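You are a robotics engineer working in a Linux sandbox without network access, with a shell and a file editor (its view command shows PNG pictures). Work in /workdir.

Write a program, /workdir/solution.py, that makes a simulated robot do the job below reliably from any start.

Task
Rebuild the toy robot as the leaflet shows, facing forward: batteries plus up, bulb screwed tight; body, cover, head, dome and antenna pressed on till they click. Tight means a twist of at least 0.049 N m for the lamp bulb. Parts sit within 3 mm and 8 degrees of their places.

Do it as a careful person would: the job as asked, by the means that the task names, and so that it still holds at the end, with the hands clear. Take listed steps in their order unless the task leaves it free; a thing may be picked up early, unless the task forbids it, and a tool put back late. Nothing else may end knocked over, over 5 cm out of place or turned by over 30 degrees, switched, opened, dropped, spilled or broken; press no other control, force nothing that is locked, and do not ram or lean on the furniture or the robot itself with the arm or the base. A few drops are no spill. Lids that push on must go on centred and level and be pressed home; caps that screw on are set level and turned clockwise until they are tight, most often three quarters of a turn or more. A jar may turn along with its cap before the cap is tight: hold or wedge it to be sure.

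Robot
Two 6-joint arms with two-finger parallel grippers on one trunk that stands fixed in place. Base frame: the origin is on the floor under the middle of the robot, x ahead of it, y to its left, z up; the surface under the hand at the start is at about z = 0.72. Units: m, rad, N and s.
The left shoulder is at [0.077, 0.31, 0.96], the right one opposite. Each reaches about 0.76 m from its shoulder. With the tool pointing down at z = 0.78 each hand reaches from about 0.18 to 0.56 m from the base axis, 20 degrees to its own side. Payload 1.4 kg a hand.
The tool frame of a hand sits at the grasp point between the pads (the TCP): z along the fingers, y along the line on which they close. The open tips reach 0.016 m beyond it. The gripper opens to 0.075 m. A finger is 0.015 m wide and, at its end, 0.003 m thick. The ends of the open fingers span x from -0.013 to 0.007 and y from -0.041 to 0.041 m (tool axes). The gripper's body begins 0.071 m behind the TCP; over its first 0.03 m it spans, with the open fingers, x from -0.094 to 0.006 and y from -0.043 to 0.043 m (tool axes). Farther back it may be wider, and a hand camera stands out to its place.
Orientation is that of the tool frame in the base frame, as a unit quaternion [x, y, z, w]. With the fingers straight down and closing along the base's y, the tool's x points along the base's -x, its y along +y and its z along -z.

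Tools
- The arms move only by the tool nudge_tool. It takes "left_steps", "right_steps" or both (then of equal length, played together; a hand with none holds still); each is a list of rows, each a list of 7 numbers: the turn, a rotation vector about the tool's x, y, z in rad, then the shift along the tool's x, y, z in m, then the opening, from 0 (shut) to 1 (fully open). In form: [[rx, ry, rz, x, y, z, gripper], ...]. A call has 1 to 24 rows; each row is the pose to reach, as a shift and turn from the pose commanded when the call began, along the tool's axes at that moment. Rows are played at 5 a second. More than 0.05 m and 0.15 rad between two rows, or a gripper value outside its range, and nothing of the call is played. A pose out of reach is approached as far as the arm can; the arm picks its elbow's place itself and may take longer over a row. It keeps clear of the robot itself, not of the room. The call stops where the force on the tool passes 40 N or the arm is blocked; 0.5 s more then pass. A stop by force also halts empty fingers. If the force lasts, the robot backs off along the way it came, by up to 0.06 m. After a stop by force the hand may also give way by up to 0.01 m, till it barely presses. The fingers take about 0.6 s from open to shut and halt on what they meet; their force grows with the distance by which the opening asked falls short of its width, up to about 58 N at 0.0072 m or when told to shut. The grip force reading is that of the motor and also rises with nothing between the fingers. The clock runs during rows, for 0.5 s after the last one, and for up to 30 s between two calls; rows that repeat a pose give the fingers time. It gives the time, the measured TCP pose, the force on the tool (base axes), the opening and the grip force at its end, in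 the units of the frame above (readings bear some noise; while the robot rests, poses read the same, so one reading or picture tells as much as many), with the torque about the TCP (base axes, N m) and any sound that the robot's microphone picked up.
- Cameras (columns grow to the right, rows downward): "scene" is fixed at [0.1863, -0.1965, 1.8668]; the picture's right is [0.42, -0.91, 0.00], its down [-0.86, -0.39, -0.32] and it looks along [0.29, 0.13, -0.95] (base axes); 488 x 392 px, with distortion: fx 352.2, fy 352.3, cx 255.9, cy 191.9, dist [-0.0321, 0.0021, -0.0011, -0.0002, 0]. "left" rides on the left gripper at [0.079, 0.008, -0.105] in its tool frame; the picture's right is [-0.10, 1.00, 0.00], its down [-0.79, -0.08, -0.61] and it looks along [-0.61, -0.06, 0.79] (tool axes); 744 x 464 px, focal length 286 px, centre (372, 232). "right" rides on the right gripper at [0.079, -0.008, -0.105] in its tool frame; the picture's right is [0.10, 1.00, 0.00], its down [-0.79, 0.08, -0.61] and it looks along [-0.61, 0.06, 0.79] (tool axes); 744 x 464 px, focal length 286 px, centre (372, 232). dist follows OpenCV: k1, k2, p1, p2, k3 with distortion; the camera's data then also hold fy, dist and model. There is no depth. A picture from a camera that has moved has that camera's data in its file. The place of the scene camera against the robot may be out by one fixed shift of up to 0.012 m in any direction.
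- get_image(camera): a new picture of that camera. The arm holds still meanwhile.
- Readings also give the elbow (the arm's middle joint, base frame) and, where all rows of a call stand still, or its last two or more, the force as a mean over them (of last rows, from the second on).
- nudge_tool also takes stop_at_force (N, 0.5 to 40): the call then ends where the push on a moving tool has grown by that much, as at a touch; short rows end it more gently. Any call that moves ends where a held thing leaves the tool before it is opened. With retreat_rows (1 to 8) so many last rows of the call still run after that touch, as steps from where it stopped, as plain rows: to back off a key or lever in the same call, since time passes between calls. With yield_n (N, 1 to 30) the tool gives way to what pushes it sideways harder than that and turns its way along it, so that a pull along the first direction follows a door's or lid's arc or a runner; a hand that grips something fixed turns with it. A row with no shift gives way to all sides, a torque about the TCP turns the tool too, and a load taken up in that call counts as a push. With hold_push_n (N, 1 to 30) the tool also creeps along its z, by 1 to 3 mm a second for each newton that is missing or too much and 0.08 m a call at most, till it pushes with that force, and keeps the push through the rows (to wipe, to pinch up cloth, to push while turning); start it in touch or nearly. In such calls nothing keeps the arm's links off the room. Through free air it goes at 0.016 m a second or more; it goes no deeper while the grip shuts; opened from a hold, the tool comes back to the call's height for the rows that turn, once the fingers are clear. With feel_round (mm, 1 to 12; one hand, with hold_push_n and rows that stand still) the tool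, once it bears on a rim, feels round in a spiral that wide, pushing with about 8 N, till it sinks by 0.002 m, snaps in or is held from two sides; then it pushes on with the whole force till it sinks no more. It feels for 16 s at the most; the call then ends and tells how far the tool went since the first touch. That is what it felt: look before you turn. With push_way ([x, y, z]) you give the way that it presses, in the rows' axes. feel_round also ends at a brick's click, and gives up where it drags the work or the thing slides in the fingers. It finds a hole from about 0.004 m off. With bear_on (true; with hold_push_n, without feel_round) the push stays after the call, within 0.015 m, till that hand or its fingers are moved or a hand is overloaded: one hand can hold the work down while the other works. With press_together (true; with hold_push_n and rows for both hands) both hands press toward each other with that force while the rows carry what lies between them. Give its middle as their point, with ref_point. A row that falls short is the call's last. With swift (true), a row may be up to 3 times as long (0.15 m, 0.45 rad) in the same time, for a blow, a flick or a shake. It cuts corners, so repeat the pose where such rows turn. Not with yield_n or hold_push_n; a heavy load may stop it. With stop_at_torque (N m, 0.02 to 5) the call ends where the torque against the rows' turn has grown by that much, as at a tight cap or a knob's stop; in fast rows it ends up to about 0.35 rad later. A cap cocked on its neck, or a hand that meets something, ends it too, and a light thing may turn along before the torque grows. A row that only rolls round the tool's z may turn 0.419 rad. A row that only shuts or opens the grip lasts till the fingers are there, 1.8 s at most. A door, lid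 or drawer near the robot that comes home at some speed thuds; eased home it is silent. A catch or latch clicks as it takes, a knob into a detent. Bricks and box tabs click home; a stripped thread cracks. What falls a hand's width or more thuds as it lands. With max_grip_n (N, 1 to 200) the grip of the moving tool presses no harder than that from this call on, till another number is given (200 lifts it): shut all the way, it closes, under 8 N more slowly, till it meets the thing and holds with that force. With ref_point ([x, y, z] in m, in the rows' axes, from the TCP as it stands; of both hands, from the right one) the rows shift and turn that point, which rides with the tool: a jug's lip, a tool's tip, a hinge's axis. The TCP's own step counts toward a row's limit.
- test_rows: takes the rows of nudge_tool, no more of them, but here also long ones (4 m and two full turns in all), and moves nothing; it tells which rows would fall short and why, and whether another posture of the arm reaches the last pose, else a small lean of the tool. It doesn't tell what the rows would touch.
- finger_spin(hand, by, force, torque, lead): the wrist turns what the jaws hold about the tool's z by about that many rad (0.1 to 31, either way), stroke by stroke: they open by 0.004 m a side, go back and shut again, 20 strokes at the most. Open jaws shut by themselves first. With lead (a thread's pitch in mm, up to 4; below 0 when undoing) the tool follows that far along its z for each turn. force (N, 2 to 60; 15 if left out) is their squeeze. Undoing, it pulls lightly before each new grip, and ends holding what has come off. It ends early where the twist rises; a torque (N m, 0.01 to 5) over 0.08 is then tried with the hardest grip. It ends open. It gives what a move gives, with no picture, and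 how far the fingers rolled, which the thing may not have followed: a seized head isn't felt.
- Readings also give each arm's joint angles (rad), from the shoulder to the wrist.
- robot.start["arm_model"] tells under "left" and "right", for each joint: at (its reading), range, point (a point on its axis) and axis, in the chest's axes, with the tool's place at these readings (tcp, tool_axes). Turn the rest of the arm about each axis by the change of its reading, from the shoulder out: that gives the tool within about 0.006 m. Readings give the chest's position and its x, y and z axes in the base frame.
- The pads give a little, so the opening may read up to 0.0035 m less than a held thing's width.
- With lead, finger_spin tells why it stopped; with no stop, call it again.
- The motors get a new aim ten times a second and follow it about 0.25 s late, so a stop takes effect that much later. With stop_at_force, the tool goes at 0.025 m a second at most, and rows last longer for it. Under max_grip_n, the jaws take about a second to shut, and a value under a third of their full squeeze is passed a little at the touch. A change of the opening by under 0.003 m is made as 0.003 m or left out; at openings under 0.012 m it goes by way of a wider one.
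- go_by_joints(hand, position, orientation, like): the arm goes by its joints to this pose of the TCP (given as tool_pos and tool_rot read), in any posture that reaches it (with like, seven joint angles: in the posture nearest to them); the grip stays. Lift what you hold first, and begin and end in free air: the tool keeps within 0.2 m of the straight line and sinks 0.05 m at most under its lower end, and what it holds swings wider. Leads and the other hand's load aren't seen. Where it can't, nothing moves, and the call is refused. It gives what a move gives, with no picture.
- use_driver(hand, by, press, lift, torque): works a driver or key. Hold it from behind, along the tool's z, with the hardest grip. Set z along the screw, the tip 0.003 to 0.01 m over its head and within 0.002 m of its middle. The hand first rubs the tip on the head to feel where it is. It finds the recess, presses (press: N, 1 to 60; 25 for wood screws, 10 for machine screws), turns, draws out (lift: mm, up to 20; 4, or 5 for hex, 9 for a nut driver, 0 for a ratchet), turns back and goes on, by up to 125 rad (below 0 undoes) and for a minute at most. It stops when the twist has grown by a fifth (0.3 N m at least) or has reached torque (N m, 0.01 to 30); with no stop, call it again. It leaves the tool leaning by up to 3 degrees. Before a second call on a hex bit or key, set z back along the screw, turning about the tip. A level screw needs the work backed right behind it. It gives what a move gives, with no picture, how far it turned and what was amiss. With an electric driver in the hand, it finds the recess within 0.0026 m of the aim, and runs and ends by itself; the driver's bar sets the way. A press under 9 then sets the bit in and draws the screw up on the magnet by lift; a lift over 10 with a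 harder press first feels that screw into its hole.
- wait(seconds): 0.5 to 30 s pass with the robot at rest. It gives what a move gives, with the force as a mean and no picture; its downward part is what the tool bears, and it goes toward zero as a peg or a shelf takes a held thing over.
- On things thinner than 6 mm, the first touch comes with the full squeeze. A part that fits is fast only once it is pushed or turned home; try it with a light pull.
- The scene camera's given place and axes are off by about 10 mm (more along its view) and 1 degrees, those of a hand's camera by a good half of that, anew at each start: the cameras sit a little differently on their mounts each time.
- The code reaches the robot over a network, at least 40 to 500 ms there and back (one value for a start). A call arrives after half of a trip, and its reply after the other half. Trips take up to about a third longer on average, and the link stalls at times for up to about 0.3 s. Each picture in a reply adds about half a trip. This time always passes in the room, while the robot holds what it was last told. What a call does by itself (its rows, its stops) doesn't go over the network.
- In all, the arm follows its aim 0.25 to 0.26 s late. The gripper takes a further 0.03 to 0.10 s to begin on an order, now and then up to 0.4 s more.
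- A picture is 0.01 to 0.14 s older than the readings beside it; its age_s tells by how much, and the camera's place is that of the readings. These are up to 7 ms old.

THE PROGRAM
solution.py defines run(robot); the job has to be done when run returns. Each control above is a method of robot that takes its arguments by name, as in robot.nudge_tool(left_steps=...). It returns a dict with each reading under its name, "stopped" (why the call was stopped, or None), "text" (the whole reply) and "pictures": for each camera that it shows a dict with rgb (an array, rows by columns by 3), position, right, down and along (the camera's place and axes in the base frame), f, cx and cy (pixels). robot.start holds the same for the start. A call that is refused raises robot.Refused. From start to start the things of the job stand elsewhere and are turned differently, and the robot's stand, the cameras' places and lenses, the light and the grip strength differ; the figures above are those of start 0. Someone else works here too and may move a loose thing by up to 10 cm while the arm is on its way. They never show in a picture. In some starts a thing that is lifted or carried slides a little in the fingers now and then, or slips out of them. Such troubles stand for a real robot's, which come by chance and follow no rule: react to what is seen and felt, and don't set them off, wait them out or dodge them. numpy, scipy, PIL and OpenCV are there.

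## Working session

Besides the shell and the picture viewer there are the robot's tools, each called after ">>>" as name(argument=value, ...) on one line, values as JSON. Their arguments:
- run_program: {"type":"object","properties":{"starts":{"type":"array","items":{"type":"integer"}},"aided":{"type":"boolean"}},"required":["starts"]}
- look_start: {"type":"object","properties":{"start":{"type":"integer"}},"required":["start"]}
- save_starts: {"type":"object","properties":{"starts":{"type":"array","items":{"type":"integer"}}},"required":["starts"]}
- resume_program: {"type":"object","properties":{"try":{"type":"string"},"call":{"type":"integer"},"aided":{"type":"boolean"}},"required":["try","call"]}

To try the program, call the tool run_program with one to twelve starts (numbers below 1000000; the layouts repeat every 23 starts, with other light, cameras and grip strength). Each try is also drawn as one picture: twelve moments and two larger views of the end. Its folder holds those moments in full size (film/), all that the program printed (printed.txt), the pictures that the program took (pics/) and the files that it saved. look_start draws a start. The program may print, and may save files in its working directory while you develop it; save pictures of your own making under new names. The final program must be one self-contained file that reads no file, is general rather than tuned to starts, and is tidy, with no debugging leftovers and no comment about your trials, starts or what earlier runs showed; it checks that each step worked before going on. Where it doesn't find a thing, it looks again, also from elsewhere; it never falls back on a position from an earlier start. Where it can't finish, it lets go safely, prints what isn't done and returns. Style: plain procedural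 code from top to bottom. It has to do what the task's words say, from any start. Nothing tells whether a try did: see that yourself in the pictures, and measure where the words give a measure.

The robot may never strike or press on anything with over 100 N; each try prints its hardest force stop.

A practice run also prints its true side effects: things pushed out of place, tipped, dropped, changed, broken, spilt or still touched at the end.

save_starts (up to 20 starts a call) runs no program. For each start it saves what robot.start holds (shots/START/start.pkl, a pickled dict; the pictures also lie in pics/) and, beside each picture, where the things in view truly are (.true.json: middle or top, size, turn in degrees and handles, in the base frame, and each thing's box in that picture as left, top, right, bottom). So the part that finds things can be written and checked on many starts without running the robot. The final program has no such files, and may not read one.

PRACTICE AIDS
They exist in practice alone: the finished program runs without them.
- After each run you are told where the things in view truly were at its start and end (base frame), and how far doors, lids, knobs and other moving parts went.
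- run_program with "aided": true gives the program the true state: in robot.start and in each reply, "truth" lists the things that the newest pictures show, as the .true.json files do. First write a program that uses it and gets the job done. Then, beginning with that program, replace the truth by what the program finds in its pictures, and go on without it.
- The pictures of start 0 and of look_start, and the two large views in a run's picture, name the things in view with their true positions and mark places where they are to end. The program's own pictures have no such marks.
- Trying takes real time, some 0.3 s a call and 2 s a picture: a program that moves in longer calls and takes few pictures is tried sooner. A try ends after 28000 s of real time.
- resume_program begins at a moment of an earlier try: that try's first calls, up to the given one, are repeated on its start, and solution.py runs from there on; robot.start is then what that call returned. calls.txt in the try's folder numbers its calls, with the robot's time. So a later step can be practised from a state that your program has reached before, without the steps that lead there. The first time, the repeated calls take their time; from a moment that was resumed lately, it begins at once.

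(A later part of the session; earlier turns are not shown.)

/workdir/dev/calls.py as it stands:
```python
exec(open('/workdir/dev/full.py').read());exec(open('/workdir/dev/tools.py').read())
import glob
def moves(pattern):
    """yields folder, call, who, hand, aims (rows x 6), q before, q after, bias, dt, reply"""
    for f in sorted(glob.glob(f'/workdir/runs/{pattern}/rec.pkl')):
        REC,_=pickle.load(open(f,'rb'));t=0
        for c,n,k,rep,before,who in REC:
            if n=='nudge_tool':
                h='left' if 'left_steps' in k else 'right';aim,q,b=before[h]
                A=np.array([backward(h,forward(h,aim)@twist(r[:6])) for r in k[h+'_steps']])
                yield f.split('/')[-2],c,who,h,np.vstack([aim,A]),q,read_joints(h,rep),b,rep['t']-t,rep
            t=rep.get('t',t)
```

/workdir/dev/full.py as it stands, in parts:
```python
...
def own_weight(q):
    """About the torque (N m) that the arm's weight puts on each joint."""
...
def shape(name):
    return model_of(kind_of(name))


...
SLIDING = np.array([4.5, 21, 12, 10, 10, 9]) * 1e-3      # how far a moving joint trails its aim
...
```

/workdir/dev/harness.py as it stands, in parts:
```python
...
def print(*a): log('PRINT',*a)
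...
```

```bash
cd /workdir; cat src/e_room.py src/g_sight.py
```

```text
# ---------------------------------------------------------------- Keeping clear of things

AMPLE = 0.03
TRUNK = (0.14, 1.03)  # how far forward and up the robot's own stand and shoulders go


@functools.cache
def gripper_balls(opening):
    """Balls (x, y, z, radius) that fill the fingers and then the gripper's body and camera, for an opening in mm."""
    balls = []
    for z, count in ((13.5, 4), (9.5, 5), (5, 5), (0, 5), (-6, 5), (-13, 5), (-22, 4), (-32, 4), (-44, 3), (-57, 4)):
        x, inner, outer = np.reshape([np.interp(-z, -FINGER[:, 0], column) for column in FINGER[:, 1:].T], (2, 3)).T
        radius = (outer - inner) / 2
        ends = np.c_[x + radius * BOTH, inner + radius + opening / 2, [z, z], radius]
        balls += [ball * [1, s, 1, 1] for ball in np.linspace(*ends, count) for s in BOTH]
    balls += [(x, y, -77, 16) for x in (-80, -56, -32, -8) for y in (-34, -12, 12, 34)]
    balls += [(-44, 0, z, 34) for z in (-110, -140, -170)] + [(0, 0, -105, 15), (25, 0, -108, 15), (52, 0, -112, 16), (84, 0, -110, 22)]
    return np.array(balls) * MM


def placed(T, balls):
    points = balls[:, :3] @ np.swapaxes(T[..., :3, :3], -1, -2) + T[..., None, :3, 3]
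    return np.concatenate([points, np.broadcast_to(balls[:, 3:], points.shape[:-1] + (1,))], -1)


def thing_balls(name):
    points = np.vstack([shape(name)['skin'][:60, :3], shape(name)['corners'][::len(shape(name)['corners']) // 24 + 1]])
    return np.c_[points, np.zeros(len(points))]


def hand_balls(hand):
    """The gripper and what it holds, in the tool's frame."""
    load = [placed(frames[name]['pose'], thing_balls(name)) for name in riding(hand)]
    return np.vstack([gripper_balls(round(arms[hand]['width'] / MM))] + load)


def arm_balls(hand, q):
    links = link_poses(hand, q + joint_error(hand, q))
    elbow, wrist, last = (links[i][..., :3, 3] for i in (2, 3, 4))
    points = np.stack([elbow + (wrist - elbow) * k / 4 for k in range(5)] + [last], -2)
    return np.concatenate([points, np.full(points.shape[:-1] + (1,), 0.045)], -1)


def gap_to(model, T, balls):
    """The least distance from each set of balls to a model at T, up to an ample one."""
    flat, prisms = balls.reshape(-1, 4), model['prisms']
    gap = np.full(len(flat), AMPLE)
    points = apply(inv(T), flat[:, :3])
    low, high = model['corners'].min(0), model['corners'].max(0)
    near = np.flatnonzero(np.maximum(low - points, points - high).max(1) < flat[:, 3] + AMPLE)
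    d = np.abs(points[near, None] - prisms[:, :3]) - prisms[:, 3:6]
    side = np.linalg.norm(np.maximum(d[..., :2], 0), axis=2) + np.minimum(d[..., :2].max(2), 0) - prisms[:, 6]
    d = np.hypot(np.maximum(side, 0), np.maximum(d[..., 2], 0)) + np.minimum(np.maximum(side, d[..., 2]), 0)
    gap[near] = np.minimum(AMPLE, d.min(1) - flat[near, 3])
    return gap.reshape(balls.shape[:-1]).min(-1)


def gap_to_room(balls, leave_out=()):
    """The same to the table, the robot's trunk and all that stands about."""
    x, z = balls[..., 0] - balls[..., 3], balls[..., 2] - balls[..., 3]
    gap = np.minimum(np.minimum(z - TABLE, np.maximum(x - TRUNK[0], z - TRUNK[1])).min(-1), AMPLE)
    low, high = (balls[..., :3] - balls[..., 3:]).reshape(-1, 3).min(0), (balls[..., :3] + balls[..., 3:]).reshape(-1, 3).max(0)
    for name in known() + ['shop'] * ('shop' in now):
        T = now['shop'] if name == 'shop' else where(name)
        middle = apply(T, shape(name)['middle'])
        if name not in leave_out and np.linalg.norm(middle - np.clip(middle, low, high)) < shape(name)['radius'] + AMPLE:
            gap = np.minimum(gap, gap_to(shape(name), T, balls))
    return gap


def gap_to_arm(hand, q, balls):
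    """The same to an arm at these joint angles."""
    own = hand_balls(hand)
    own = np.vstack([placed(tool_at(hand, q), own[(own[:, 3] > 0.005) | (np.arange(len(own)) % 5 == 0)]), arm_balls(hand, q)])
    flat = balls.reshape(-1, 4)
    gap = np.full(len(flat), AMPLE)
    reach = flat[:, 3:] + 0.045 + AMPLE
    near = np.flatnonzero(((flat[:, :3] > own[:, :3].min(0) - reach) & (flat[:, :3] < own[:, :3].max(0) + reach)).all(1))
    gap[near] = np.minimum(AMPLE, (cdist(flat[near, :3], own[:, :3]) - own[:, 3]).min(1) - flat[near, 3] - 0.008)
    return gap.reshape(balls.shape[:-1]).min(-1)


def gap_at(hand, q, other_arm=True):
    """How clear of everything the arm, with its jaws and load as they are, would be at these joint angles."""
    balls = np.concatenate([placed(tool_at(hand, q), hand_balls(hand)), arm_balls(hand, q)], -2)
    gap = gap_to_room(balls, riding(hand) + riding(OTHER[hand]))
    return np.minimum(gap, gap_to_arm(OTHER[hand], arms[OTHER[hand]]['q'], balls)) if other_arm else gap


def travel_of(a, b):
    """About how far (m) the gripper goes between two sets of joint angles."""
    return np.linalg.norm((a - b) * [0.45, 0.45, 0.35, 0.2, 0.17, 0.1], axis=-1)


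def find_way(hand, goal):
    """Closely spaced joint angles that lead clear of everything to the goal, and the gap at each; None if there is no way."""
    ends = np.array([arms[hand]['q'], goal])
    tools, end_gaps = tool_at(hand, ends), gap_at(hand, ends)
    if end_gaps[1] < -2 * MM:
        return None
    inward = unit((shoulder(hand) - tools[:, :3, 3]) * [1, 1, 0])
    asides = [shift(inward * back + [0, 0, up]) @ tools for up in (0.02, 0.05, 0.1, 0.17) for back in (0, 0.04, 0.12)]
    asides += [tools @ rise(-back) for back in (0.03, 0.07, 0.12)]
    chance = np.random.default_rng(1)
    strays = ends[0] + chance.random((50, 1)) * (ends[1] - ends[0]) + chance.normal([0, -0.4, 0.1, 0, 0, 0], 0.3, (50, 6))
    nodes = np.vstack([joints_for(hand, np.vstack(asides)), strays])
    nodes = nodes[leeway(nodes) > 0.05]
    nodes = np.vstack([ends, nodes[gap_at(hand, nodes) > min(0.008, end_gaps.min())]])
    cost, legs = travel_of(nodes[:, None], nodes) + 0.04, {}
    for _ in range(150):
        came_from, route = dijkstra(cost, indices=1, return_predecessors=True)[1], [0]
        while route[-1] > 1 or len(route) == 1:
            route.append(came_from[route[-1]])
        if route[-1] < 0:
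            return None
        for a, b in zip(route, route[1:]):
            if (a, b) not in legs:
                q = np.linspace(nodes[a], nodes[b], int(travel_of(nodes[a], nodes[b]) / 0.008) + 2)[1:]
                legs[a, b] = q, gap_at(hand, q)
                needed = np.minimum(0.018, (end_gaps - 2 * MM + 0.15 * travel_of(q[:, None], ends)).min(1))
                if (legs[a, b][1] < needed).any():
                    cost[a, b] = cost[b, a] = np.inf
                    break
        else:
            return [np.concatenate(part) for part in zip(*[legs[leg] for leg in zip(route, route[1:])])]
    return None


# ---------------------------------------------------------------- Seeing where things are

UP, X, Y = (0, 0), 0, 1
WAYS = dict(  # how each kind of thing may lie: an axis, and the degrees by which it is turned about that
    rack=[UP], tray=[UP], base=[UP], body=[(X, 90), (Y, 90), (Y, -90), UP, (X, -90)], cover=[UP],
    head=[UP, (X, 90), (X, -90), (Y, 90), (Y, -90), (X, 180)], arm=[UP, (X, 90), (X, -90)], panel=[UP, (X, 90), (X, -90)],
    leg=[UP, (X, 90), (Y, 90)], battery=[UP, (X, 90)], dome=[UP, (X, 90), (X, 137), (X, 180)], bulb=[UP, (X, 90)], antenna=[(X, 90)])
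TELLS = [  # a colour that gives a kind away, the least and most of it that shows (square mm), and the score that a fit must reach
    ('base', 'teal', 2500, 12000, 0.62), ('body', 'red', 1500, 10000, 0.62), ('cover', 'teal', 1500, 9000, 0.6), ('head', 'red', 25, 800, 0.61),
    ('arm', 'red', 50, 900, 0.63), ('panel', 'cream', 400, 3500, 0.55), ('leg', 'stripe', 50, 1200, 0.65), ('battery', 'green', 80, 800, 0.65),
    ('dome', 'red', 60, 330, 0.62), ('dome', 'glass', 500, 2500, 0.63), ('bulb', 'orange', 70, 450, 0.5), ('antenna', 'red', 40, 220, 0.56)]
BERTHS = [  # where a kind is kept on its foam (mm)
    ('cover', 'rack', (-30, -3, 16)), ('arm', 'rack', (-75, 65, 21)), ('arm', 'rack', (30, 65, 21)), ('panel', 'tray', (52, -65, 3.5))]
ROUND = ('battery', 'bulb', 'dome', 'antenna')
FOUND, SURE = 0.62, 0.75


def lying(kind, way):
    """The pose of a thing that lies in this way on the ground, with its middle over the origin."""
    R, model = turn(way[0], way[1] * DEG), model_of(kind)
    return shift(-np.r_[apply(R, model['middle'])[:2], apply(R, model['corners'])[:, 2].min()]) @ R


def headings(kind, way, step):
    whole = step if kind in ROUND and way[1] % 180 == 0 else 180 if kind == 'leg' else 360
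    return turn(2, np.arange(0, whole, step) * DEG)


@functools.cache
def lookalikes(kind):
    """The turns of a thing that change its looks only in details."""
    cube = [pose(R, np.zeros(3)) for R in np.round(Rotation.create_group('O').as_matrix())]
    turns = dict(head=cube, body=[R for R in cube if R[1, 1]], leg=[turn(2, np.pi / 2)], battery=[turn(0, np.pi)],
                 bulb=[turn(0, np.pi)], rack=[], tray=[], dome=[], antenna=[]).get(kind, [turn(2, np.pi)])
    centre = shift(dict(head=(0, 0, 0.02), body=(0, 0, 0.035), arm=(0.021, 0, 0)).get(kind, model_of(kind)['middle'] * [0, 0, 1]))
    return [centre @ R @ inv(centre) for R in turns if angle_of(R) > 0.1]


def evidence(found):
    return (found['score'] - 0.4) * found['shown']


def weigh_rivals(view, name, found, others, rivals):
    """Tries a fit's lookalikes, given as pairs of turn and lag. Gives the best fit and, if that is the same, the rivals still in the race."""
    prior = adjoint(shift(shape(name)['middle'])) @ spread(4, 4) @ adjoint(shift(-shape(name)['middle']))
    fits = [fit(view, shape(name), found['pose'] @ S, prior, others) for S in [np.eye(4)] + [S for S, _ in rivals]]
    lags = [lag + evidence(fits[0]) - evidence(other) for (_, lag), other in zip(rivals, fits[1:])]
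    if min(lags, default=0) < -1:
        return fits[1 + np.argmin(lags)], None
    return found, [(S, lag) for (S, _), lag in zip(rivals, lags) if lag < 5 + 0.15 * evidence(fits[0])]


def screens_for(eye, name, point, radius):
    """The grippers and the things that may hide a ball from a camera's pose."""
    screens = [(gripper_screens(round(arms[hand]['width'] / MM)), inv(where(hand)) @ eye, 1 * MM) for hand in SIDE]
    ray = point - eye[:3, 3]
    for other in known():
        to = middle_of(other) - eye[:3, 3]
        nearest = np.clip(to @ ray / (ray @ ray), 0, 1) * ray
        if other != name and np.linalg.norm(to - nearest) < radius + shape(other)['radius']:
            screens.append((shape(other)['screens'], inv(where(other)) @ eye, -0.7 * MM))
    return screens


def believe(view, model, T, J, found, coarseness=0.25):
    """Hands a fit to the filter. However many edges it rests on, it is good only to a part of a pixel."""
    point = apply(found['pose'], model['middle'])
    pixel, ray = coarseness * point[2] / view['f'], unit(apply(inv(found['pose']), np.zeros(3)) - model['middle'])
    A = adjoint(shift(model['middle']))
    floor = np.diag([model['radius'] ** -2] * 3 + [1.0] * 3)
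    floor[3:, 3:] += np.outer(ray, ray) * (point[2] / model['radius']) ** 2
    soften = np.linalg.inv(np.eye(6) + found['information'] @ A @ floor @ A.T * pixel ** 2) * ramp(found['score'], 0.3, 0.8) ** 2
    learn(J, soften @ found['information'], soften @ (found['pull'] + found['information'] @ untwist(inv(T) @ found['pose'])))


def fit_near(view, model, T, prior, others):
    """Fits a model that is expected at T, sliding it into place first where that is in doubt."""
    A = adjoint(shift(-model['middle']))
    about = A @ prior @ A.T
    scale = view['f'] / apply(T, model['middle'])[2]
    aside = scale * np.sqrt(np.trace((T[:3, :3] @ about[3:, 3:] @ T[:3, :3].T)[:2, :2]))
    turned = scale * model['radius'] * np.sqrt(np.trace(about[:3, :3]) / 6)
    starts = [T] * int(aside < 4) + [start for _, start in slide(view, model, T, 3 * aside + 4, others, 2) if aside > 1.5]
    widths = [width for width in (6, 4) if width < 2 * turned] + [2.5, 1.4, 0.8]
    return max((fit(view, model, start, prior, others, T, widths) for start in starts or [T]), key=lambda found: found['score'])


def sight(view, hand, name):
    """Corrects a thing's place by a picture. Gives how well it showed, or None if too little of it is in view."""
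    model, frame = shape(name), frames[name]
    T, J = relative(hand + ' camera', name)
    if apply(T, model['middle'])[2] < 0.04:
        return None
    others = screens_for(where(hand + ' camera'), name, middle_of(name), model['radius'])
    shown = outline(view, model, T, others)[2].sum()
    if shown < 9 or shown < 0.25 * outline(view | dict(centre=view['size'] * 5, size=view['size'] * 10), model, T)[2].sum():
        return None
    prior = J @ now['P'] @ J.T + spread(0.1, 0.1)
    found = fit_near(view, model, T, prior, others)
    if found['score'] < SURE:
        moved = spread_about(where(name), model['middle'], 5, 5)
        second = fit_near(view, model, T, prior + moved, others)
        if second['score'] > max(FOUND, found['score'] + 0.07) and second['shown'] > 0.7 * shown:
            found = second
            loosen(name, moved)
    frame['misses'] = (frame['misses'] + 1) * (found['score'] < 0.45)
    frame['trust'] = 0 if frame['misses'] else max(frame['trust'], quality(found))
    if frame['misses']:
        return found['score']
    if frame.get('rivals') and frame['on'] == 'room':
        found, frame['rivals'] = weigh_rivals(view, name, found, others, frame['rivals'])
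        if frame['rivals'] is None:
            adopt(view, hand, name, found)
            return found['score']
    believe(view, model, T, J, found)
    rest_on_ground(name)
    return found['score']


def ground_under(points):
    """The height of the table or of the foam under each point."""
    height = np.full(len(points), TABLE)
    for foam in set(FOAMS) & set(frames):
        height[(np.abs(apply(inv(where(foam)), points)[:, :2]) < [0.1, 0.095]).all(1)] = TABLE + 0.016
    return height


def rest_on_ground(name):
    """Once a thing is seen to lie flat on the table or on foam, tells the filter that it does so exactly."""
    frame, kind, T = frames[name], kind_of(name), where(name)
    if frame['on'] != 'room' or frame.get('resting'):
        return
    middle, corners = middle_of(name), apply(T, shape(name)['corners'])
    ground = np.full(1, TABLE) if name in FOAMS else ground_under(corners + 0.004 * unit(corners - middle))
    for way in WAYS[kind]:
        flat = lying(kind, way)
        up = flat[2, :3] if kind not in ROUND else np.r_[np.linalg.norm(flat[2, :2]) * unit(T[2, :2]), flat[2, 2]]
        tilt = np.cross(T[:3, :3] @ up, [0, 0, 1])
        height = ground[0] + apply(flat, shape(name)['middle'])[2]
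        sunk = ground[0] > TABLE and way == UP and kind in ('battery', 'panel', 'bulb', 'arm')
        if np.ptp(ground) == 0 and not sunk and T[2, :3] @ up > np.cos(8 * DEG) and abs(height - middle[2]) < (0.03 if name in FOAMS else 0.008):
            wanted = shift([*middle[:2], height]) @ twist([*tilt, 0, 0, 0]) @ shift(-middle) @ T
            slack = 3 if kind in ROUND and way != UP else 0.15
            assume('room', name, wanted, shape(name)['middle'], [slack, slack, 1e3], [1e4, 1e4, 0.4])
            frame['resting'] = True


def ray_point(view, eye, pixel, height):
    """Where a pixel's ray meets a height, and at what depth."""
    ray = eye[:3, :3] @ np.r_[(pixel - view['centre']) / view['f'], 1]
    depth = (height - eye[2, 3]) / min(ray[2], -1e-6)
    return eye[:3, 3] + depth * ray, depth


def loose_patches(view, hand, colour, least, most):
    """The pixels in the middle of those patches of a colour on the table that no known thing accounts for."""
    eye, mask = where(hand + ' camera'), (view['colours'][COLOURS.index(colour)] > 128).astype(np.uint8)
    plain = colour in ('stripe', 'glass')
    covers = [(gripper_screens(round(arms[h]['width'] / MM)), where(h)) for h in SIDE if plain or h == hand]
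    covers += [(shape(name)['screens'], where(name)) for name in known() if not frames[name]['misses']
               and (colour == 'glass' if name in FOAMS else plain or COLOURS.index(colour) in shape(name)['skin'][:, 6])]
    covers += [(shape('shop')['screens'], now['shop'])] if 'shop' in now else []
    for screens, T in covers:
        for corners in screens['corners']:
            corners = apply(inv(eye) @ T, corners)
            if corners[:, 2].min() > 0.01:
                ring = cv2.convexHull(np.round(project(view, corners)).astype(np.int32))
                cv2.polylines(cv2.fillConvexPoly(mask, ring, 0), [ring], True, 0, 7)
    mask = cv2.morphologyEx(mask, cv2.MORPH_OPEN if colour == 'glass' else cv2.MORPH_CLOSE, np.ones((5, 5), np.uint8))
    _, _, boxes, pixels = cv2.connectedComponentsWithStats(mask)
    patches = []
    for area, pixel in sorted(zip(boxes[1:, 4], pixels[1:]), key=lambda patch: -patch[0])[:40]:
        point, depth = ray_point(view, eye, pixel, TABLE + 0.025)
        area *= (depth / view['f'] / MM) ** 2 * depth / np.linalg.norm(point - eye[:3, 3])
        if least < area < most and 0.24 < point[0] < 0.78 and abs(point[1]) < 0.68 and depth < 0.45:
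            patches.append(pixel)
    return patches[:5]


def search(view, hand, name, colour, pixel, least):
    """The best fit of a thing, lying in any of its ways, that puts one of its colours on a pixel; None if none is good."""
    kind, model, eye = kind_of(name), shape(name), where(hand + ' camera')
    point, depth = ray_point(view, eye, pixel, TABLE + 0.025)
    others = screens_for(eye, name, point, 1.5 * model['radius'])
    size = model['radius'] * view['f'] / depth
    telling, tries = model['skin'][model['skin'][:, 6] == COLOURS.index(colour)], []
    for way in WAYS[kind]:
        for T in rise(TABLE + 0.008 * (kind != 'base')) @ headings(kind, way, 15) @ lying(kind, way):
            facing = np.maximum(telling[:, 3:6] @ T[:3, :3].T @ unit(eye[:3, 3] - point), 0) + 1e-6
            spot = apply(T, facing @ telling[:, :3] / facing.sum())
            tries += slide(view, model, inv(eye) @ shift(ray_point(view, eye, pixel, spot[2])[0] - spot) @ T, 0.55 * size + 4, others[:2])
    tries = sorted(tries, key=lambda pair: -pair[0])[:5]
    tries += [(1, inv(eye) @ where(foam) @ shift(np.multiply(berth, MM))) for kept, foam, berth in BERTHS if kept == kind and foam in frames]
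    fits, centre = [], shift(model['middle'])
    for score, T in tries:
        for step in (14 * DEG, 14 * DEG, 7 * DEG) * (kind in ('head', 'body', 'dome')):
            turns = [T @ centre @ turn(axis, s * step) @ inv(centre) for axis in range(3) for s in BOTH]
            score, T = max([(score, T)] + [pair for U in turns for pair in slide(view, model, U, 6, others[:2])], key=lambda pair: pair[0])
        prior = spread_about(eye @ T, model['middle'], 8, 12)
        found = fit(view, model, T, prior, others, None, [w for w in (6, 4) if w < size / 10] + [2.5, 2, 1.4, 0.8])
        points, colours, _ = skin_points(view, model, found['pose'], others, None)
        off = np.linalg.norm(project(view, apply(found['pose'], points[colours == COLOURS.index(colour)])) - pixel, axis=1)
        fits += [found] * int(off.min(initial=1e3) < 0.45 * size and quality(found) > least)
    return max(fits, key=evidence, default=None)


def quality(found):
    return found['score'] * found['shown'] / (found['shown'] + 3)


def adopt(view, hand, name, found):
    """Takes a thing that a search has found into the filter."""
    eye, rivals = where(hand + ' camera'), [(S, 0) for S in lookalikes(kind_of(name))]
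    others = screens_for(eye, name, apply(eye @ found['pose'], shape(name)['middle']), shape(name)['radius'])
    found, left = weigh_rivals(view, name, found, others, rivals)
    enter(name, 'room', eye @ found['pose'], spread_about(eye @ found['pose'], shape(name)['middle'], 15, 40))
    frames[name].update(rivals=rivals if left is None else left, trust=quality(found))
    believe(view, shape(name), *relative(hand + ' camera', name), found)
    rest_on_ground(name)
    if name == 'rack':
        now.setdefault('shop', where(name))


def spot_things(view, hand):
    """Searches a picture for all that is missing, the large things first."""
    for kind, colour, least, most, score in TELLS:
        names = [name for name in PARTS if kind_of(name) == kind and (name not in frames or frames[name]['on'] == 'room')]
        for pixel in loose_patches(view, hand, colour, least, most) if names else []:
            name = min(names, key=trust_in)
            found = trust_in(name) < 0.72 and search(view, hand, name, colour, pixel, max(score, trust_in(name) + 0.02))
            if found:
                adopt(view, hand, name, found)
        for name, foam, berth in [(name, foam, berth) for kept, foam, berth in BERTHS for name in names if kept == kind]:
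            if not trust_in(foam) and trust_in(name) and where(name)[2, 2] > 0.9:
                eye, T = where(hand + ' camera'), where(name) @ shift(np.multiply(berth, -MM))
                others = screens_for(eye, foam, T[:3, 3], shape(foam)['radius'])
                found = fit_near(view, shape(foam), inv(eye) @ T, spread_about(T, np.multiply(berth, MM), 4, 6), others)
                if found['score'] > 0.7 and found['shown'] > 35:
                    adopt(view, hand, foam, found)
                    frames[name]['pose'] = where(foam) @ shift(np.multiply(berth, MM))
                    disturb(name, 4, 6)
                    sight(view, hand, name)


def trust_in(name):
    """How well a thing has shown at best; nought if it has not been found, or was not where it should have shown."""
    return frames[name]['trust'] if name in frames else 0


def take_view(hand):
    picture = now['robot'].get_image(camera=hand)['pictures'][hand]
    gain = wood_balance(picture['rgb'])
    arms[hand]['gain'] = arms[hand]['gain'] if gain is None else gain
    return make_view(picture, arms[hand]['gain'])


def look(hand, names=None):
    """Takes a picture and corrects these things' places by it, or all places, searching it also for what is missing."""
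    view = take_view(hand)
    scores = {name: sight(view, hand, name) or 0.0 for name in names or known() if name in frames}
    if names is None:
        spot_things(view, hand)
    return scores


def sight_fingers(view, hand):
    """Finds from the fingers in its picture how a camera sits on its hand."""
    model = finger_model(arms[hand]['width'] / MM)
    T, J = relative(hand + ' camera', hand)
    prior = J @ now['P'] @ J.T + spread(0.1, 0.1)
    starts = [pair for depth in np.arange(-15, 16, 5) * MM for pair in slide(view, model, rise(depth) @ T, 70)]
    fits = [fit(view, model, start, prior, (), T, (4, 2.5, 1.4, 0.8)) for start in [T] + [s for _, s in sorted(starts, key=lambda pair: -pair[0])[:3]]]
    found = max(fits, key=lambda f: f['edges'])
    if found['edges'] > 0.6:
        believe(view, model, T, J, found, 1.0)
    return found['edges'] > 0.6


def aim_camera(hand, points, distance, tilt, across=None, beside=()):
    """Takes a camera to where it sees these points from about this far and this many degrees off the vertical.

    It looks across a given way if it can, and keeps clear of the other arm at the joint angles beside it.
    """
    target = points.mean(0)
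    grid = np.meshgrid(np.arange(-180, 180, 15), np.arange(10, 81, 10), np.arange(-90, 91, 22.5), np.array([0.88, 1, 1.15, 1.35, 1.6]) * distance)
    azimuth, slope, roll, far = (values.ravel() for values in grid)
    gaze = shift(target) @ turn(2, azimuth * DEG) @ turn(1, np.pi - slope * DEG) @ turn(2, (roll + 90) * DEG) @ rise(-far)
    eyes = gaze @ turn(0, -23 * DEG)
    q = joints_for(hand, eyes @ inv(frames[hand + ' camera']['pose']))
    cost = 0.7 * travel_of(q, arms[hand]['q']) + ((slope - tilt) / 35) ** 2 + 2 * np.abs(np.log(far / distance)) + (roll / 200) ** 2
    cost += 0 if across is None else 2 * (gaze[:, :3, 2] @ unit(across)) ** 2
    order = np.flatnonzero(leeway(q) > 0.08)
    order, choices = order[np.argsort(cost[order])], []
    for batch in np.split(order, range(60, len(order), 60)):
        clear = gap_at(hand, q[batch], False) if len(batch) else []
        for other in beside:
            clear = np.minimum(clear, gap_to_arm(OTHER[hand], other, np.concatenate([placed(tool_at(hand, q[batch]), hand_balls(hand)), arm_balls(hand, q[batch])], 1)))
        for k in batch[np.greater(clear, 0.018)][:20]:
            unseen = np.zeros(len(points), bool)
            for screens, eye, _ in screens_for(eyes[k], None, target, 0.03):
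                if len(beside) or screens is not gripper_screens(round(arms[hand]['width'] / MM)):
                    unseen |= hidden(screens, eye[:3, 3], apply(eye @ inv(eyes[k]), points), -1.5 * MM)
            choices.append((cost[k] + 2.5 * unseen.mean(), k))
        if len(choices) >= 20:
            break
    for _, k in sorted(choices)[:4]:
        try:
            return go(hand, q[k])
        except RuntimeError as trouble:
            print(f'Trying another viewpoint: {trouble}.')
    raise RuntimeError(f'the {hand} camera has no view of the place')


def calibrate_camera(hand):
    """Shows the camera its own fingers, at two openings, against the bare table."""
    for place in ([0.31, 0.43, 0.87], [0.29, 0.33, 0.87], [0.33, 0.5, 0.87]):
        go(hand, backward(hand, shift(np.multiply(place, [1, SIDE[hand], 1])) @ DOWN))
        seen = []
        for opening in (75, 30):
            set_jaws(hand, opening * MM)
            seen.append(sight_fingers(take_view(hand), hand))
        set_jaws(hand, 75 * MM)
        if all(seen):
            return
    raise RuntimeError(f'the {hand} camera does not show its fingers')


def lookouts(hand, swings):
    """Joint angles from which a camera sees the middle, the far and the near part of the table, at these swings of the arm."""
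    poses = []
    for out, height, lean in ((0.45, 0.90, 18), (0.53, 0.89, 32), (0.33, 0.91, 6)):
        poses += [shift(shoulder(hand) * [1, 1, 0]) @ turn(2, swing * DEG) @ shift([out, 0, height]) @ turn(1, -lean * DEG) @ DOWN for swing in swings]
        swings = swings[::-1]
    return joints_for(hand, np.array(poses))
```

```bash
cd /workdir; export OMP_NUM_THREADS=1 OPENBLAS_NUM_THREADS=1; cat > tmp/an_follow.py <<'E'
exec(open('/workdir/dev/calls.py').read())
np.set_printoptions(precision=1,suppress=True,linewidth=170)
D=[]
for f,c,who,h,A,q0,q1,b,dt,rep in moves('011_*'):
    if who in('go','glide') and len(A)>=5 and np.allclose(A[-2],A[-3],atol=1e-5) and 'out of reach' not in str(rep):
        lead=A[-2]-A[-1];sense=lead/SLIDING
        trail=A[-2]-q1
        load=rep[h+'_gripper_width']<0.06 and rep[h+'_finger_force']>8
        speed=A[-4]-A[-5] if len(A)>5 else 0*q1
        tot=A[-1]-A[max(-9,-len(A))]
        D.append((f,h,sense,trail,own_weight(q1),load,speed,tot,q1,rep[h+'_gripper_width']))
print(len(D))
for j in range(6):
    rows=[d for d in D if abs(d[2][j])>0.9 and not d[5] and abs(d[7][j])>0.025 and abs(d[3][j])<0.06]
    s=np.array([np.sign(d[2][j]) for d in rows]);y=np.array([d[3][j] for d in rows])*1e3;w=np.array([d[4][j] for d in rows]);v=np.array([d[6][j] for d in rows])*1e3
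    key=[(d[0],d[1]) for d in rows];ks=sorted(set(key));G=np.array([[k==kk for kk in ks] for k in key],float)
    for nm,X in (('s,1',np.c_[s,s*0+1]),('s,1,w',np.c_[s,s*0+1,w]),('s,1,w,s|w|',np.c_[s,s*0+1,w,s*abs(w)]),('+v',np.c_[s,s*0+1,w,s*abs(w),v/10]),('per arm',np.c_[G*s[:,None],G,w,s*abs(w),v/10])):
        c=np.linalg.lstsq(X,y,rcond=None)[0];r=y-X@c
        print(j+1,len(y),nm,c,'sd %.1f'%(np.sqrt((r**2).sum()/(len(y)-X.shape[1]))),'w %.1f..%.1f'%(w.min(),w.max()))
E
python tmp/an_follow.py
```

```text
163
1 54 s,1 [ 6.7 -0. ] sd 2.1 w 0.0..0.0
1 54 s,1,w [ 6.7 -0.   0. ] sd 2.1 w 0.0..0.0
1 54 s,1,w,s|w| [ 6.7 -0.   0.   0. ] sd 2.1 w 0.0..0.0
1 54 +v [5.9 0.  0.  0.  0.7] sd 2.1 w 0.0..0.0
1 54 per arm [ 5.1  5.8  5.5  6.   6.7  5.   0.1  0.4  0.5 -0.  -0.4 -0.5  0.   0.   0.8] sd 2.2 w 0.0..0.0
2 59 s,1 [21.7  1.1] sd 4.4 w 5.4..12.9
2 59 s,1,w [20.7 -3.2  0.5] sd 4.3 w 5.4..12.9
2 59 s,1,w,s|w| [ 7.6  1.4 -0.5  1.8] sd 3.7 w 5.4..12.9
2 59 +v [ 7.3  1.5 -0.5  1.7  1.4] sd 3.7 w 5.4..12.9
2 59 per arm [ 8.3  6.5  7.6  6.9  8.9  5.4 -0.8  0.6 -0.7  0.1 -0.6  2.7 -0.3  1.7  1. ] sd 3.7 w 5.4..12.9
3 51 s,1 [13.1 -1.1] sd 6.4 w 3.3..5.4
3 51 s,1,w [12.7  7.4 -1.8] sd 6.4 w 3.3..5.4
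3 51 s,1,w,s|w| [ 5.   4.4 -1.1  1.7] sd 6.4 w 3.3..5.4
3 51 +v [ 4.8  5.1 -1.3  1.4  1.4] sd 6.5 w 3.3..5.4
3 51 per arm [ 6.4  4.9  3.2  6.   8.2  7.9  5.5  4.7  4.5  3.4  2.5  4.1 -1.1  1.3  0.9] sd 7.0 w 3.3..5.4
4 66 s,1 [13.  -1.5] sd 5.9 w -0.6..0.7
4 66 s,1,w [12.4 -1.  -4.9] sd 5.8 w -0.6..0.7
4 66 s,1,w,s|w| [13.  -1.2 -6.9 -3.8] sd 5.8 w -0.6..0.7
4 66 +v [ 9.8 -1.2 -6.  -4.7  2.8] sd 5.6 w -0.6..0.7
4 66 per arm [11.6  8.5  9.5  6.5 13.8  8.6 -2.   0.  -1.1 -0.4 -0.7  1.  -4.9 -0.2  1.7] sd 5.4 w -0.6..0.7
5 12 s,1 [15.2 -1.2] sd 3.0 w -0.3..0.4
5 12 s,1,w [ 13.2  -0.9 -12. ] sd 1.6 w -0.3..0.4
5 12 s,1,w,s|w| [12.2 -0.5 -7.3  9.3] sd 1.2 w -0.3..0.4
5 12 +v [12.  -0.5 -7.7  7.6  0.6] sd 1.3 w -0.3..0.4
5 12 per arm [  5.    5.3   6.3  18.4   6.3  -5.    5.3  -6.3  -6.5  -6.3 -33.1 -14.7   0.4] sd nan w -0.3..0.4
6 38 s,1 [10.9 -0.8] sd 3.3 w -0.0..0.0
6 38 s,1,w [10.9 -0.8  0. ] sd 3.4 w -0.0..0.0
6 38 s,1,w,s|w| [10.9 -0.8  0.   0. ] sd 3.4 w -0.0..0.0
6 38 +v [ 9.4 -0.7  0.  -0.   1.3] sd 3.3 w -0.0..0.0
6 38 per arm [10.1  5.7  9.7 11.4 10.3 12.7 -0.4 -0.2 -1.   0.2 -2.3 -0.2 -0.   0.   1. ] sd 2.6 w -0.0..0.0/workdir/tmp/an_follow.py:19: RuntimeWarning: invalid value encountered in sqrt
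  print(j+1,len(y),nm,c,'sd %.1f'%(np.sqrt((r**2).sum()/(len(y)-X.shape[1]))),'w %.1f..%.1f'%(w.min(),w.max()))
```

```bash
cd /workdir; export OMP_NUM_THREADS=1 OPENBLAS_NUM_THREADS=1; cat > tmp/an_follow2.py <<'E'
exec(open('/workdir/dev/calls.py').read())
np.set_printoptions(precision=0,suppress=True,linewidth=190,formatter={'float':lambda x:'%4.0f'%x})
for f,c,who,h,A,q0,q1,b,dt,rep in moves('011_start9'):
    if who in('go','glide') and len(A)>=5 and np.allclose(A[-2],A[-3],atol=1e-5):
        lead=A[-2]-A[-1];sense=lead/SLIDING
        trail=A[-2]-q1
        load=rep[h+'_gripper_width']<0.06 and rep[h+'_finger_force']>8
        tot=A[-1]-A[max(-7,-len(A))]+lead
        print(c,who[:2],h[0],'L' if load else ' ','n%2d dt%4.1f'%(len(A)-1,dt),'trail',trail*1e3,'sense',sense*10,'last',tot*1e3,'w',own_weight(q1)[1:5]*10)
E
python tmp/an_follow2.py
```

```text
1 go l   n11 dt 2.8 trail [   4  -26   11   -9    7    8] sense [  10  -10   10  -10    3   10] last [  11  -29   99  -67   -5   13] w [  67   44   -0    0]
7 go r   n13 dt 3.3 trail [   4   17   12  -13   -0   15] sense [   0   10   10  -10    0    0] last [  -5   41   74 -115    6   -9] w [  67   44   -0   -0]
13 go l   n13 dt 3.3 trail [  -8   23  -19   -7   -1  -14] sense [ -10   10  -10   -8    1  -10] last [ -58   44  -84   -3   -4  -58] w [  99   51    4   -0]
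15 go l   n10 dt 4.1 trail [  -5    6    4    1   -5   -3] sense [ -10    2   -3    0   -1   -2] last [ -90  -11    6   -0    3    5] w [  99   52    4   -0]
17 go l   n 8 dt 5.2 trail [  -0   28  -21  -17   -4   -1] sense [   1   10  -10  -10   -5    0] last [  -1   61  -39 -144    3   -0] w [ 109   54    7    0]
19 go l   n13 dt 4.7 trail [  10   15  -14    9    5   -3] sense [  10    3   -3   -3    0   -0] last [  89  -12    6    5   -0    0] w [ 109   54    7    0]
21 go l   n11 dt 3.1 trail [   5  -25   10   14    4   -4] sense [   2  -10   10   10    2   -1] last [  -2  -71   81   77   -5    3] w [  75   48    1    0]
23 go l   n10 dt 3.4 trail [  -9  -10   -0    6   -3   -4] sense [ -10   -2    0    2    1   -1] last [ -88   12   -2   -5   -4    3] w [  75   48    1   -0]
25 go l   n15 dt 5.0 trail [  10  -19   12   10    6   11] sense [  10  -10    9   10   -1   10] last [  80  -26    7   30    3   36] w [  54   48    0    0]
26 go r   n12 dt 3.0 trail [   7   21  -17  -10    6   14] sense [  10   10  -10   -9    1   10] last [  25   48  -90   -5   -4   66] w [  99   51    4    0]
28 go r   n11 dt 4.7 trail [   5   10  -12    4    4    8] sense [  10    2   -4    1    1    2] last [  80  -10    6   -2   -2   -5] w [  99   51    4    0]
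30 go r   n 7 dt 2.9 trail [   1   21  -13  -19    7    6] sense [  -1   10  -10  -10    4    4] last [   2   64  -48 -144   -3   -4] w [ 109   54    7    0]
32 go r   n12 dt 3.5 trail [  -6   -6  -12   -5    2   -1] sense [ -10   -1    2   -4    2   -1] last [ -80    6   -6    4   -5    3] w [ 109   54    7   -0]
34 go r   n11 dt 3.2 trail [  -1  -17   10    9   -0    2] sense [  -1  -10   10   10   -0   -0] last [   1  -73   79   75    0    0] w [  74   48    1   -0]
36 go r   n11 dt 3.5 trail [   4    3  -11    3   -1    5] sense [  10    3   -2    1   -2    0] last [  80  -12    6   -3    5   -2] w [  75   48    1    0]
38 go r   n13 dt 3.9 trail [  -8  -14   13    9   -3  -15] sense [ -10  -10    9   10    0  -10] last [ -72  -32    6   36   -2  -45] w [  54   48    0   -0]
39 go r   n15 dt 3.7 trail [   6   25  -22  -15  -14   13] sense [  10   10  -10  -10  -10   10] last [  60   51  -10  -82  -26   63] w [  93   49    5    1]
42 go r   n15 dt 3.6 trail [   1   26  -20   11    5   -8] sense [  -1   10  -10   10   -0   -1] last [   0   54  -72   18    0    1] w [ 115   49    2    0]
44 gl r   n13 dt 3.6 trail [   5   24   13  -12   14  -15] sense [   4   10    8  -10    9   -9] last [   1   21    1  -23    4   -3] w [ 117   48    2    0]
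46 gl r L n11 dt 2.8 trail [  -1  -50  -36   22    0    1] sense [  -0  -10  -10   10   -0   -0] last [  -0  -11  -25   36   -0   -0] w [ 117   48    1    0]
48 go r L n23 dt 5.8 trail [   5  -53    3   -8   -1   14] sense [  10  -10   10  -10   10   10] last [  49  -32   75  -31   22  241] w [  85   41   -0   -1]
50 gl r L n 8 dt 2.6 trail [   3   23   21  -63  -17    1] sense [  -9   10   10  -10  -10   -3] last [  -3    8   20  -50  -14    1] w [  85   40   -0   -1]
53 gl r   n10 dt 2.6 trail [   8  -28  -15   12   -4   11] sense [  10  -10  -10   10   -1   10] last [   5  -24  -28   53   -0    5] w [  84   43   -1   -1]
55 go l   n16 dt 4.4 trail [  -7   29  -16  -19   16   11] sense [ -10   10  -10  -10   10   10] last [ -47   69  -28  -58   40   69] w [ 104   46    2   -2]
59 go l   n10 dt 2.6 trail [   2   16   22  -18    8   -7] sense [   0   10   10  -10   -0    0] last [  -0   77   12  -90    0   -1] w [ 110   37   -1   -3]
62 gl l   n13 dt 3.2 trail [ -16   29   18  -29   18  -11] sense [ -10   10   10  -10    9  -10] last [ -16   13    9  -40    3  -26] w [ 110   35   -1   -3]
63 gl l   n10 dt 2.7 trail [   5  -29  -19   14  -10    8] sense [  10  -10  -10   10   -9   10] last [  24  -19  -14   55   -3   33] w [ 110   36   -1   -3]
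64 gl r   n10 dt 2.6 trail [   7  -24  -18   13   -5   12] sense [  10  -10  -10   10   -1   10] last [   5  -18  -36   55   -0    5] w [  82   45   -1   -1]
65 go l   n23 dt 5.4 trail [  -2   21   19  -19  -10  -10] sense [  -0   10   10  -10    0   -0] last [   4   47   78 -120   10    9] w [ 110   44   -1    2]
67 go l   n21 dt 8.1 trail [   2   30   -2   -8   16    8] sense [   1   10   10  -10   -0    1] last [  -1   87   13 -100    0   -4] w [ 109   36   -1   -3]
70 gl l   n13 dt 3.2 trail [ -14   37    4  -24   25  -13] sense [ -10   10    8  -10   10  -10] last [ -15   18    1  -33    8  -20] w [ 110   35   -1   -3]
79 gl l L n11 dt 2.8 trail [  -3  -38   13    8   -0   -4] sense [  -1  -10    9   10    0   -1] last [  -0  -29    3   25    0   -0] w [ 109   36   -1   -3]
82 go l L n11 dt 3.3 trail [  -9  -27   11  -16    2    9] sense [ -10  -10   10  -10    2   10] last [ -31  -19   51  -54   -4  180] w [  63   29    3   -3]
84 gl l L n 9 dt 2.7 trail [  -8   31    7  -19  -29    5] sense [  -9   10    9  -10   -9    4] last [  -3   39    3  -49   -3    1] w [  65   26    3   -3]
87 gl l   n10 dt 2.6 trail [   8  -22  -10   11   14    8] sense [  10  -10  -10   10   10   10] last [  40  -40  -11   91    7   56] w [  62   30    2   -3]
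89 go l   n13 dt 4.2 trail [ -12   15  -13  -18  -13  -16] sense [ -10   10   -8  -10  -10  -10] last [ -73   12   -3  -42  -67 -102] w [  60   38    3   -3]
92 go l   n23 dt 5.3 trail [  -3   21    5  -11   -6   -6] sense [  -1   10   10  -10   -0   -1] last [  -1   65   25  -71  -23  -82] w [  81   37    0   -0]
94 gl l   n13 dt 3.5 trail [ -10   19   12  -18  -12  -13] sense [  -7   10    8  -10   -9   -6] last [  -2   29    1  -33   -4   -1] w [  84   34    0   -0]
96 gl l L n11 dt 2.8 trail [  -2  -28  -13   16   -2   -2] sense [   1  -10  -10   10    0    1] last [   0  -29   -9   38    0    0] w [  82   37    0   -0]
98 go r   n19 dt 7.2 trail [  -3  -15    9   13  -10  -11] sense [ -10  -10    9   10  -10  -10] last [ -87  -30    7   20   -9 -155] w [  54   48    0    0]
99 go l L n14 dt 3.5 trail [  -8   20  -17   12   -6  -10] sense [  -8   10  -10   10    0   -8] last [  -4   74  -83    8   -0   -3] w [  99   46    0   -0]
101 go r   n22 dt 6.1 trail [  11   23  -15   -5  -34  -29] sense [  10   10   -8   -9  -10  -10] last [  67   48   -2   -4 -120 -120] w [  79   41   -3    4]
104 gl l L n 5 dt 1.5 trail [  -9   30    8  -27  -14   10] sense [  -9   10    9  -10   -9   10] last [  -5   30   14  -31   -8   12] w [  99   46    0   -0]
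105 gl l L n 5 dt 0.8 trail [  -9   30    8  -27  -14   10] sense [  -9   10    8  -10   -9   10] last [  -4   21   10  -10   -9    9] w [  99   46    0   -0]
115 gl l L n 5 dt 1.4 trail [  -6   29   11  -29  -13   12] sense [  -6   10   10  -10   -9   10] last [  -2   29   15  -23   -8   18] w [  99   46    0   -0]
116 gl l L n 5 dt 0.8 trail [  -6   29   11  -30  -13   12] sense [  -5   10   10  -10   -9   10] last [  -2   21   12  -12   -9    9] w [  99   46    0   -0]
126 gl l L n 5 dt 1.4 trail [  -2   29   12  -33   -7   13] sense [   2   10   10  -10   -4   10] last [   2   29   16  -24   -2   20] w [  99   46    0   -0]
127 gl l L n 5 dt 1.6 trail [  -2   27    5  -32   -4   13] sense [   2   10   10  -10   -4   10] last [   1   21   12  -12   -4    9] w [  99   46    0   -0]
137 gl l L n 5 dt 2.2 trail [   2   22   -9  -36   10    2] sense [   8   10   -3  -10   10   10] last [   7   28   -3  -24   17   38] w [  99   46    0   -0]
138 gl l L n 5 dt 1.6 trail [   2   19  -12  -24    9  -17] sense [   7    9   -6  -10    9  -10] last [   3   19   -7  -12    9  -10] w [  99   46    0   -0]
166 gl l L n 8 dt 3.0 trail [   3  -49  -35   29   14   19] sense [   8  -10  -10   10   10   10] last [   2  -16  -18   28    5    8] w [ 100   45    0   -0]
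167 gl l L n 8 dt 2.2 trail [   3  -50  -33   26   14   19] sense [   6  -10  -10   10    9   10] last [   2  -16  -12   19    4    8] w [ 100   45    0   -0]
177 gl l L n11 dt 3.5 trail [   4  -50  -45   40   19   22] sense [   8  -10  -10   10   10   10] last [   2   -9  -34   47    4    9] w [ 100   45    0   -0]
178 gl l L n 8 dt 2.2 trail [   4  -49  -46   40   19   22] sense [   8  -10  -10   10   10   10] last [   2  -14  -16   23    7   10] w [ 100   45    0   -0]
188 gl l L n 9 dt 3.0 trail [   5  -32  -38   24   16   20] sense [   8  -10  -10   10   10   10] last [   2   -9  -28   38    4   15] w [  99   46    0   -0]
189 gl l L n 6 dt 1.8 trail [   3  -30  -40   26   16   17] sense [  10  -10  -10   10   10   10] last [   4  -21  -13   12   10   11] w [  99   46    0   -0]
199 gl l L n 5 dt 2.3 trail [   4   30  -29   29    6   16] sense [  10   10  -10   10   10   10] last [   9   36  -36   43   18   18] w [  99   47    1   -0]
200 gl l L n 6 dt 1.8 trail [   3   32  -29   31  -13   16] sense [   9   10   -9   10   -8   10] last [   4   23  -12   12   -9    9] w [  99   47    1   -0]
215 gl l L n 5 dt 1.6 trail [   4   23  -41   22  -11   16] sense [  10   10  -10   10   -9   10] last [   7   42  -55   72  -12   22] w [  99   46    0   -0]
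225 gl l L n 5 dt 2.2 trail [  -3   22  -37   23  -10   -9] sense [  -2   10  -10   10  -10  -10] last [  -1   40  -55   58  -17  -14] w [  99   46    0   -0]
231 gl l L n24 dt 6.0 trail [  -3   23  -10   -1    1   -1] sense [   0    0    0    0    0    0] last [  -0   22   11  -34    1    0] w [ 102   42    0   -0]
237 gl l   n10 dt 2.7 trail [  -2  -27  -39   25   -0    0] sense [   2  -10  -10   10    0    2] last [   1  -27  -19   46    0    1] w [ 100   44    0   -0]
244 go l   n24 dt 5.6 trail [ -12   25  -27   -7    5   -7] sense [   0    0    0    0    0    0] last [ -29   72  -32  -63   18   96] w [ 124   51    4   -2]
247 gl l   n 6 dt 2.1 trail [ -13   21    3    2   24    1] sense [ -10    9   10   -3   10    9] last [  -5   18   13    0   19    9] w [ 124   51    4   -2]
248 gl l   n 6 dt 1.8 trail [ -13   20   -3    0   21  -16] sense [ -10    9   10   -2   10   -9] last [  -4   18   12   -2   11   -9] w [ 124   51    4   -2]
256 gl l   n14 dt 3.6 trail [ -11   24  -31   -9    1  -19] sense [ -10   10  -10  -10   -0  -10] last [ -10   29  -20  -11    0   -9] w [ 127   50    4   -2]
265 gl l L n11 dt 2.9 trail [  -4  -39  -33   20    3   -3] sense [   0  -10  -10   10    0    0] last [   0  -15  -16   31    0    0] w [ 126   50    4   -2]
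267 go l L n21 dt 8.1 trail [ -11  -25  -17   -4   16    9] sense [ -10   -8   10   -9   10   10] last [ -48   -2   89   -4   84  188] w [  99   45   -0   -2]
269 go r   n 9 dt 4.2 trail [  -8  -36   18    3  -21  -19] sense [ -10  -10   10  -10  -10  -10] last [ -13  -15   57  -54  -55 -124] w [  76   39   -3    4]
272 gl l L n 6 dt 2.5 trail [ -11   22  -38    6   14   -7] sense [ -10   10  -10  -10    9   -5] last [  -7   33  -10  -33    8   -8] w [  99   46    0   -2]
282 gl l L n 5 dt 2.2 trail [  -0   22  -24    3    6    3] sense [   6   10   10  -10    3    5] last [   5   24   20  -19    2    5] w [  99   45   -0   -2]
283 gl l L n 5 dt 1.7 trail [  -4   22  -39   16   11   -1] sense [  -0   10  -10   10    7    6] last [  -0   21  -12   10    7    5] w [  99   45   -0   -2]
293 gl l L n 5 dt 2.3 trail [   1   19  -31   17   15  -17] sense [   8   10  -10   10   10  -10] last [   5   28  -25   22   14  -23] w [  99   46   -0   -2]
306 gl l L n24 dt 6.0 trail [  -4   22  -11   -1   -1  -14] sense [   0    0    0    0    0    0] last [  -0   22   12  -36   -0   -3] w [ 102   41   -0   -2]
312 gl l   n10 dt 2.6 trail [   5  -30  -35   21   -1    7] sense [  10  -10  -10   10   -4   10] last [  18  -19  -23   53   -2   21] w [ 101   43   -0   -2]
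```

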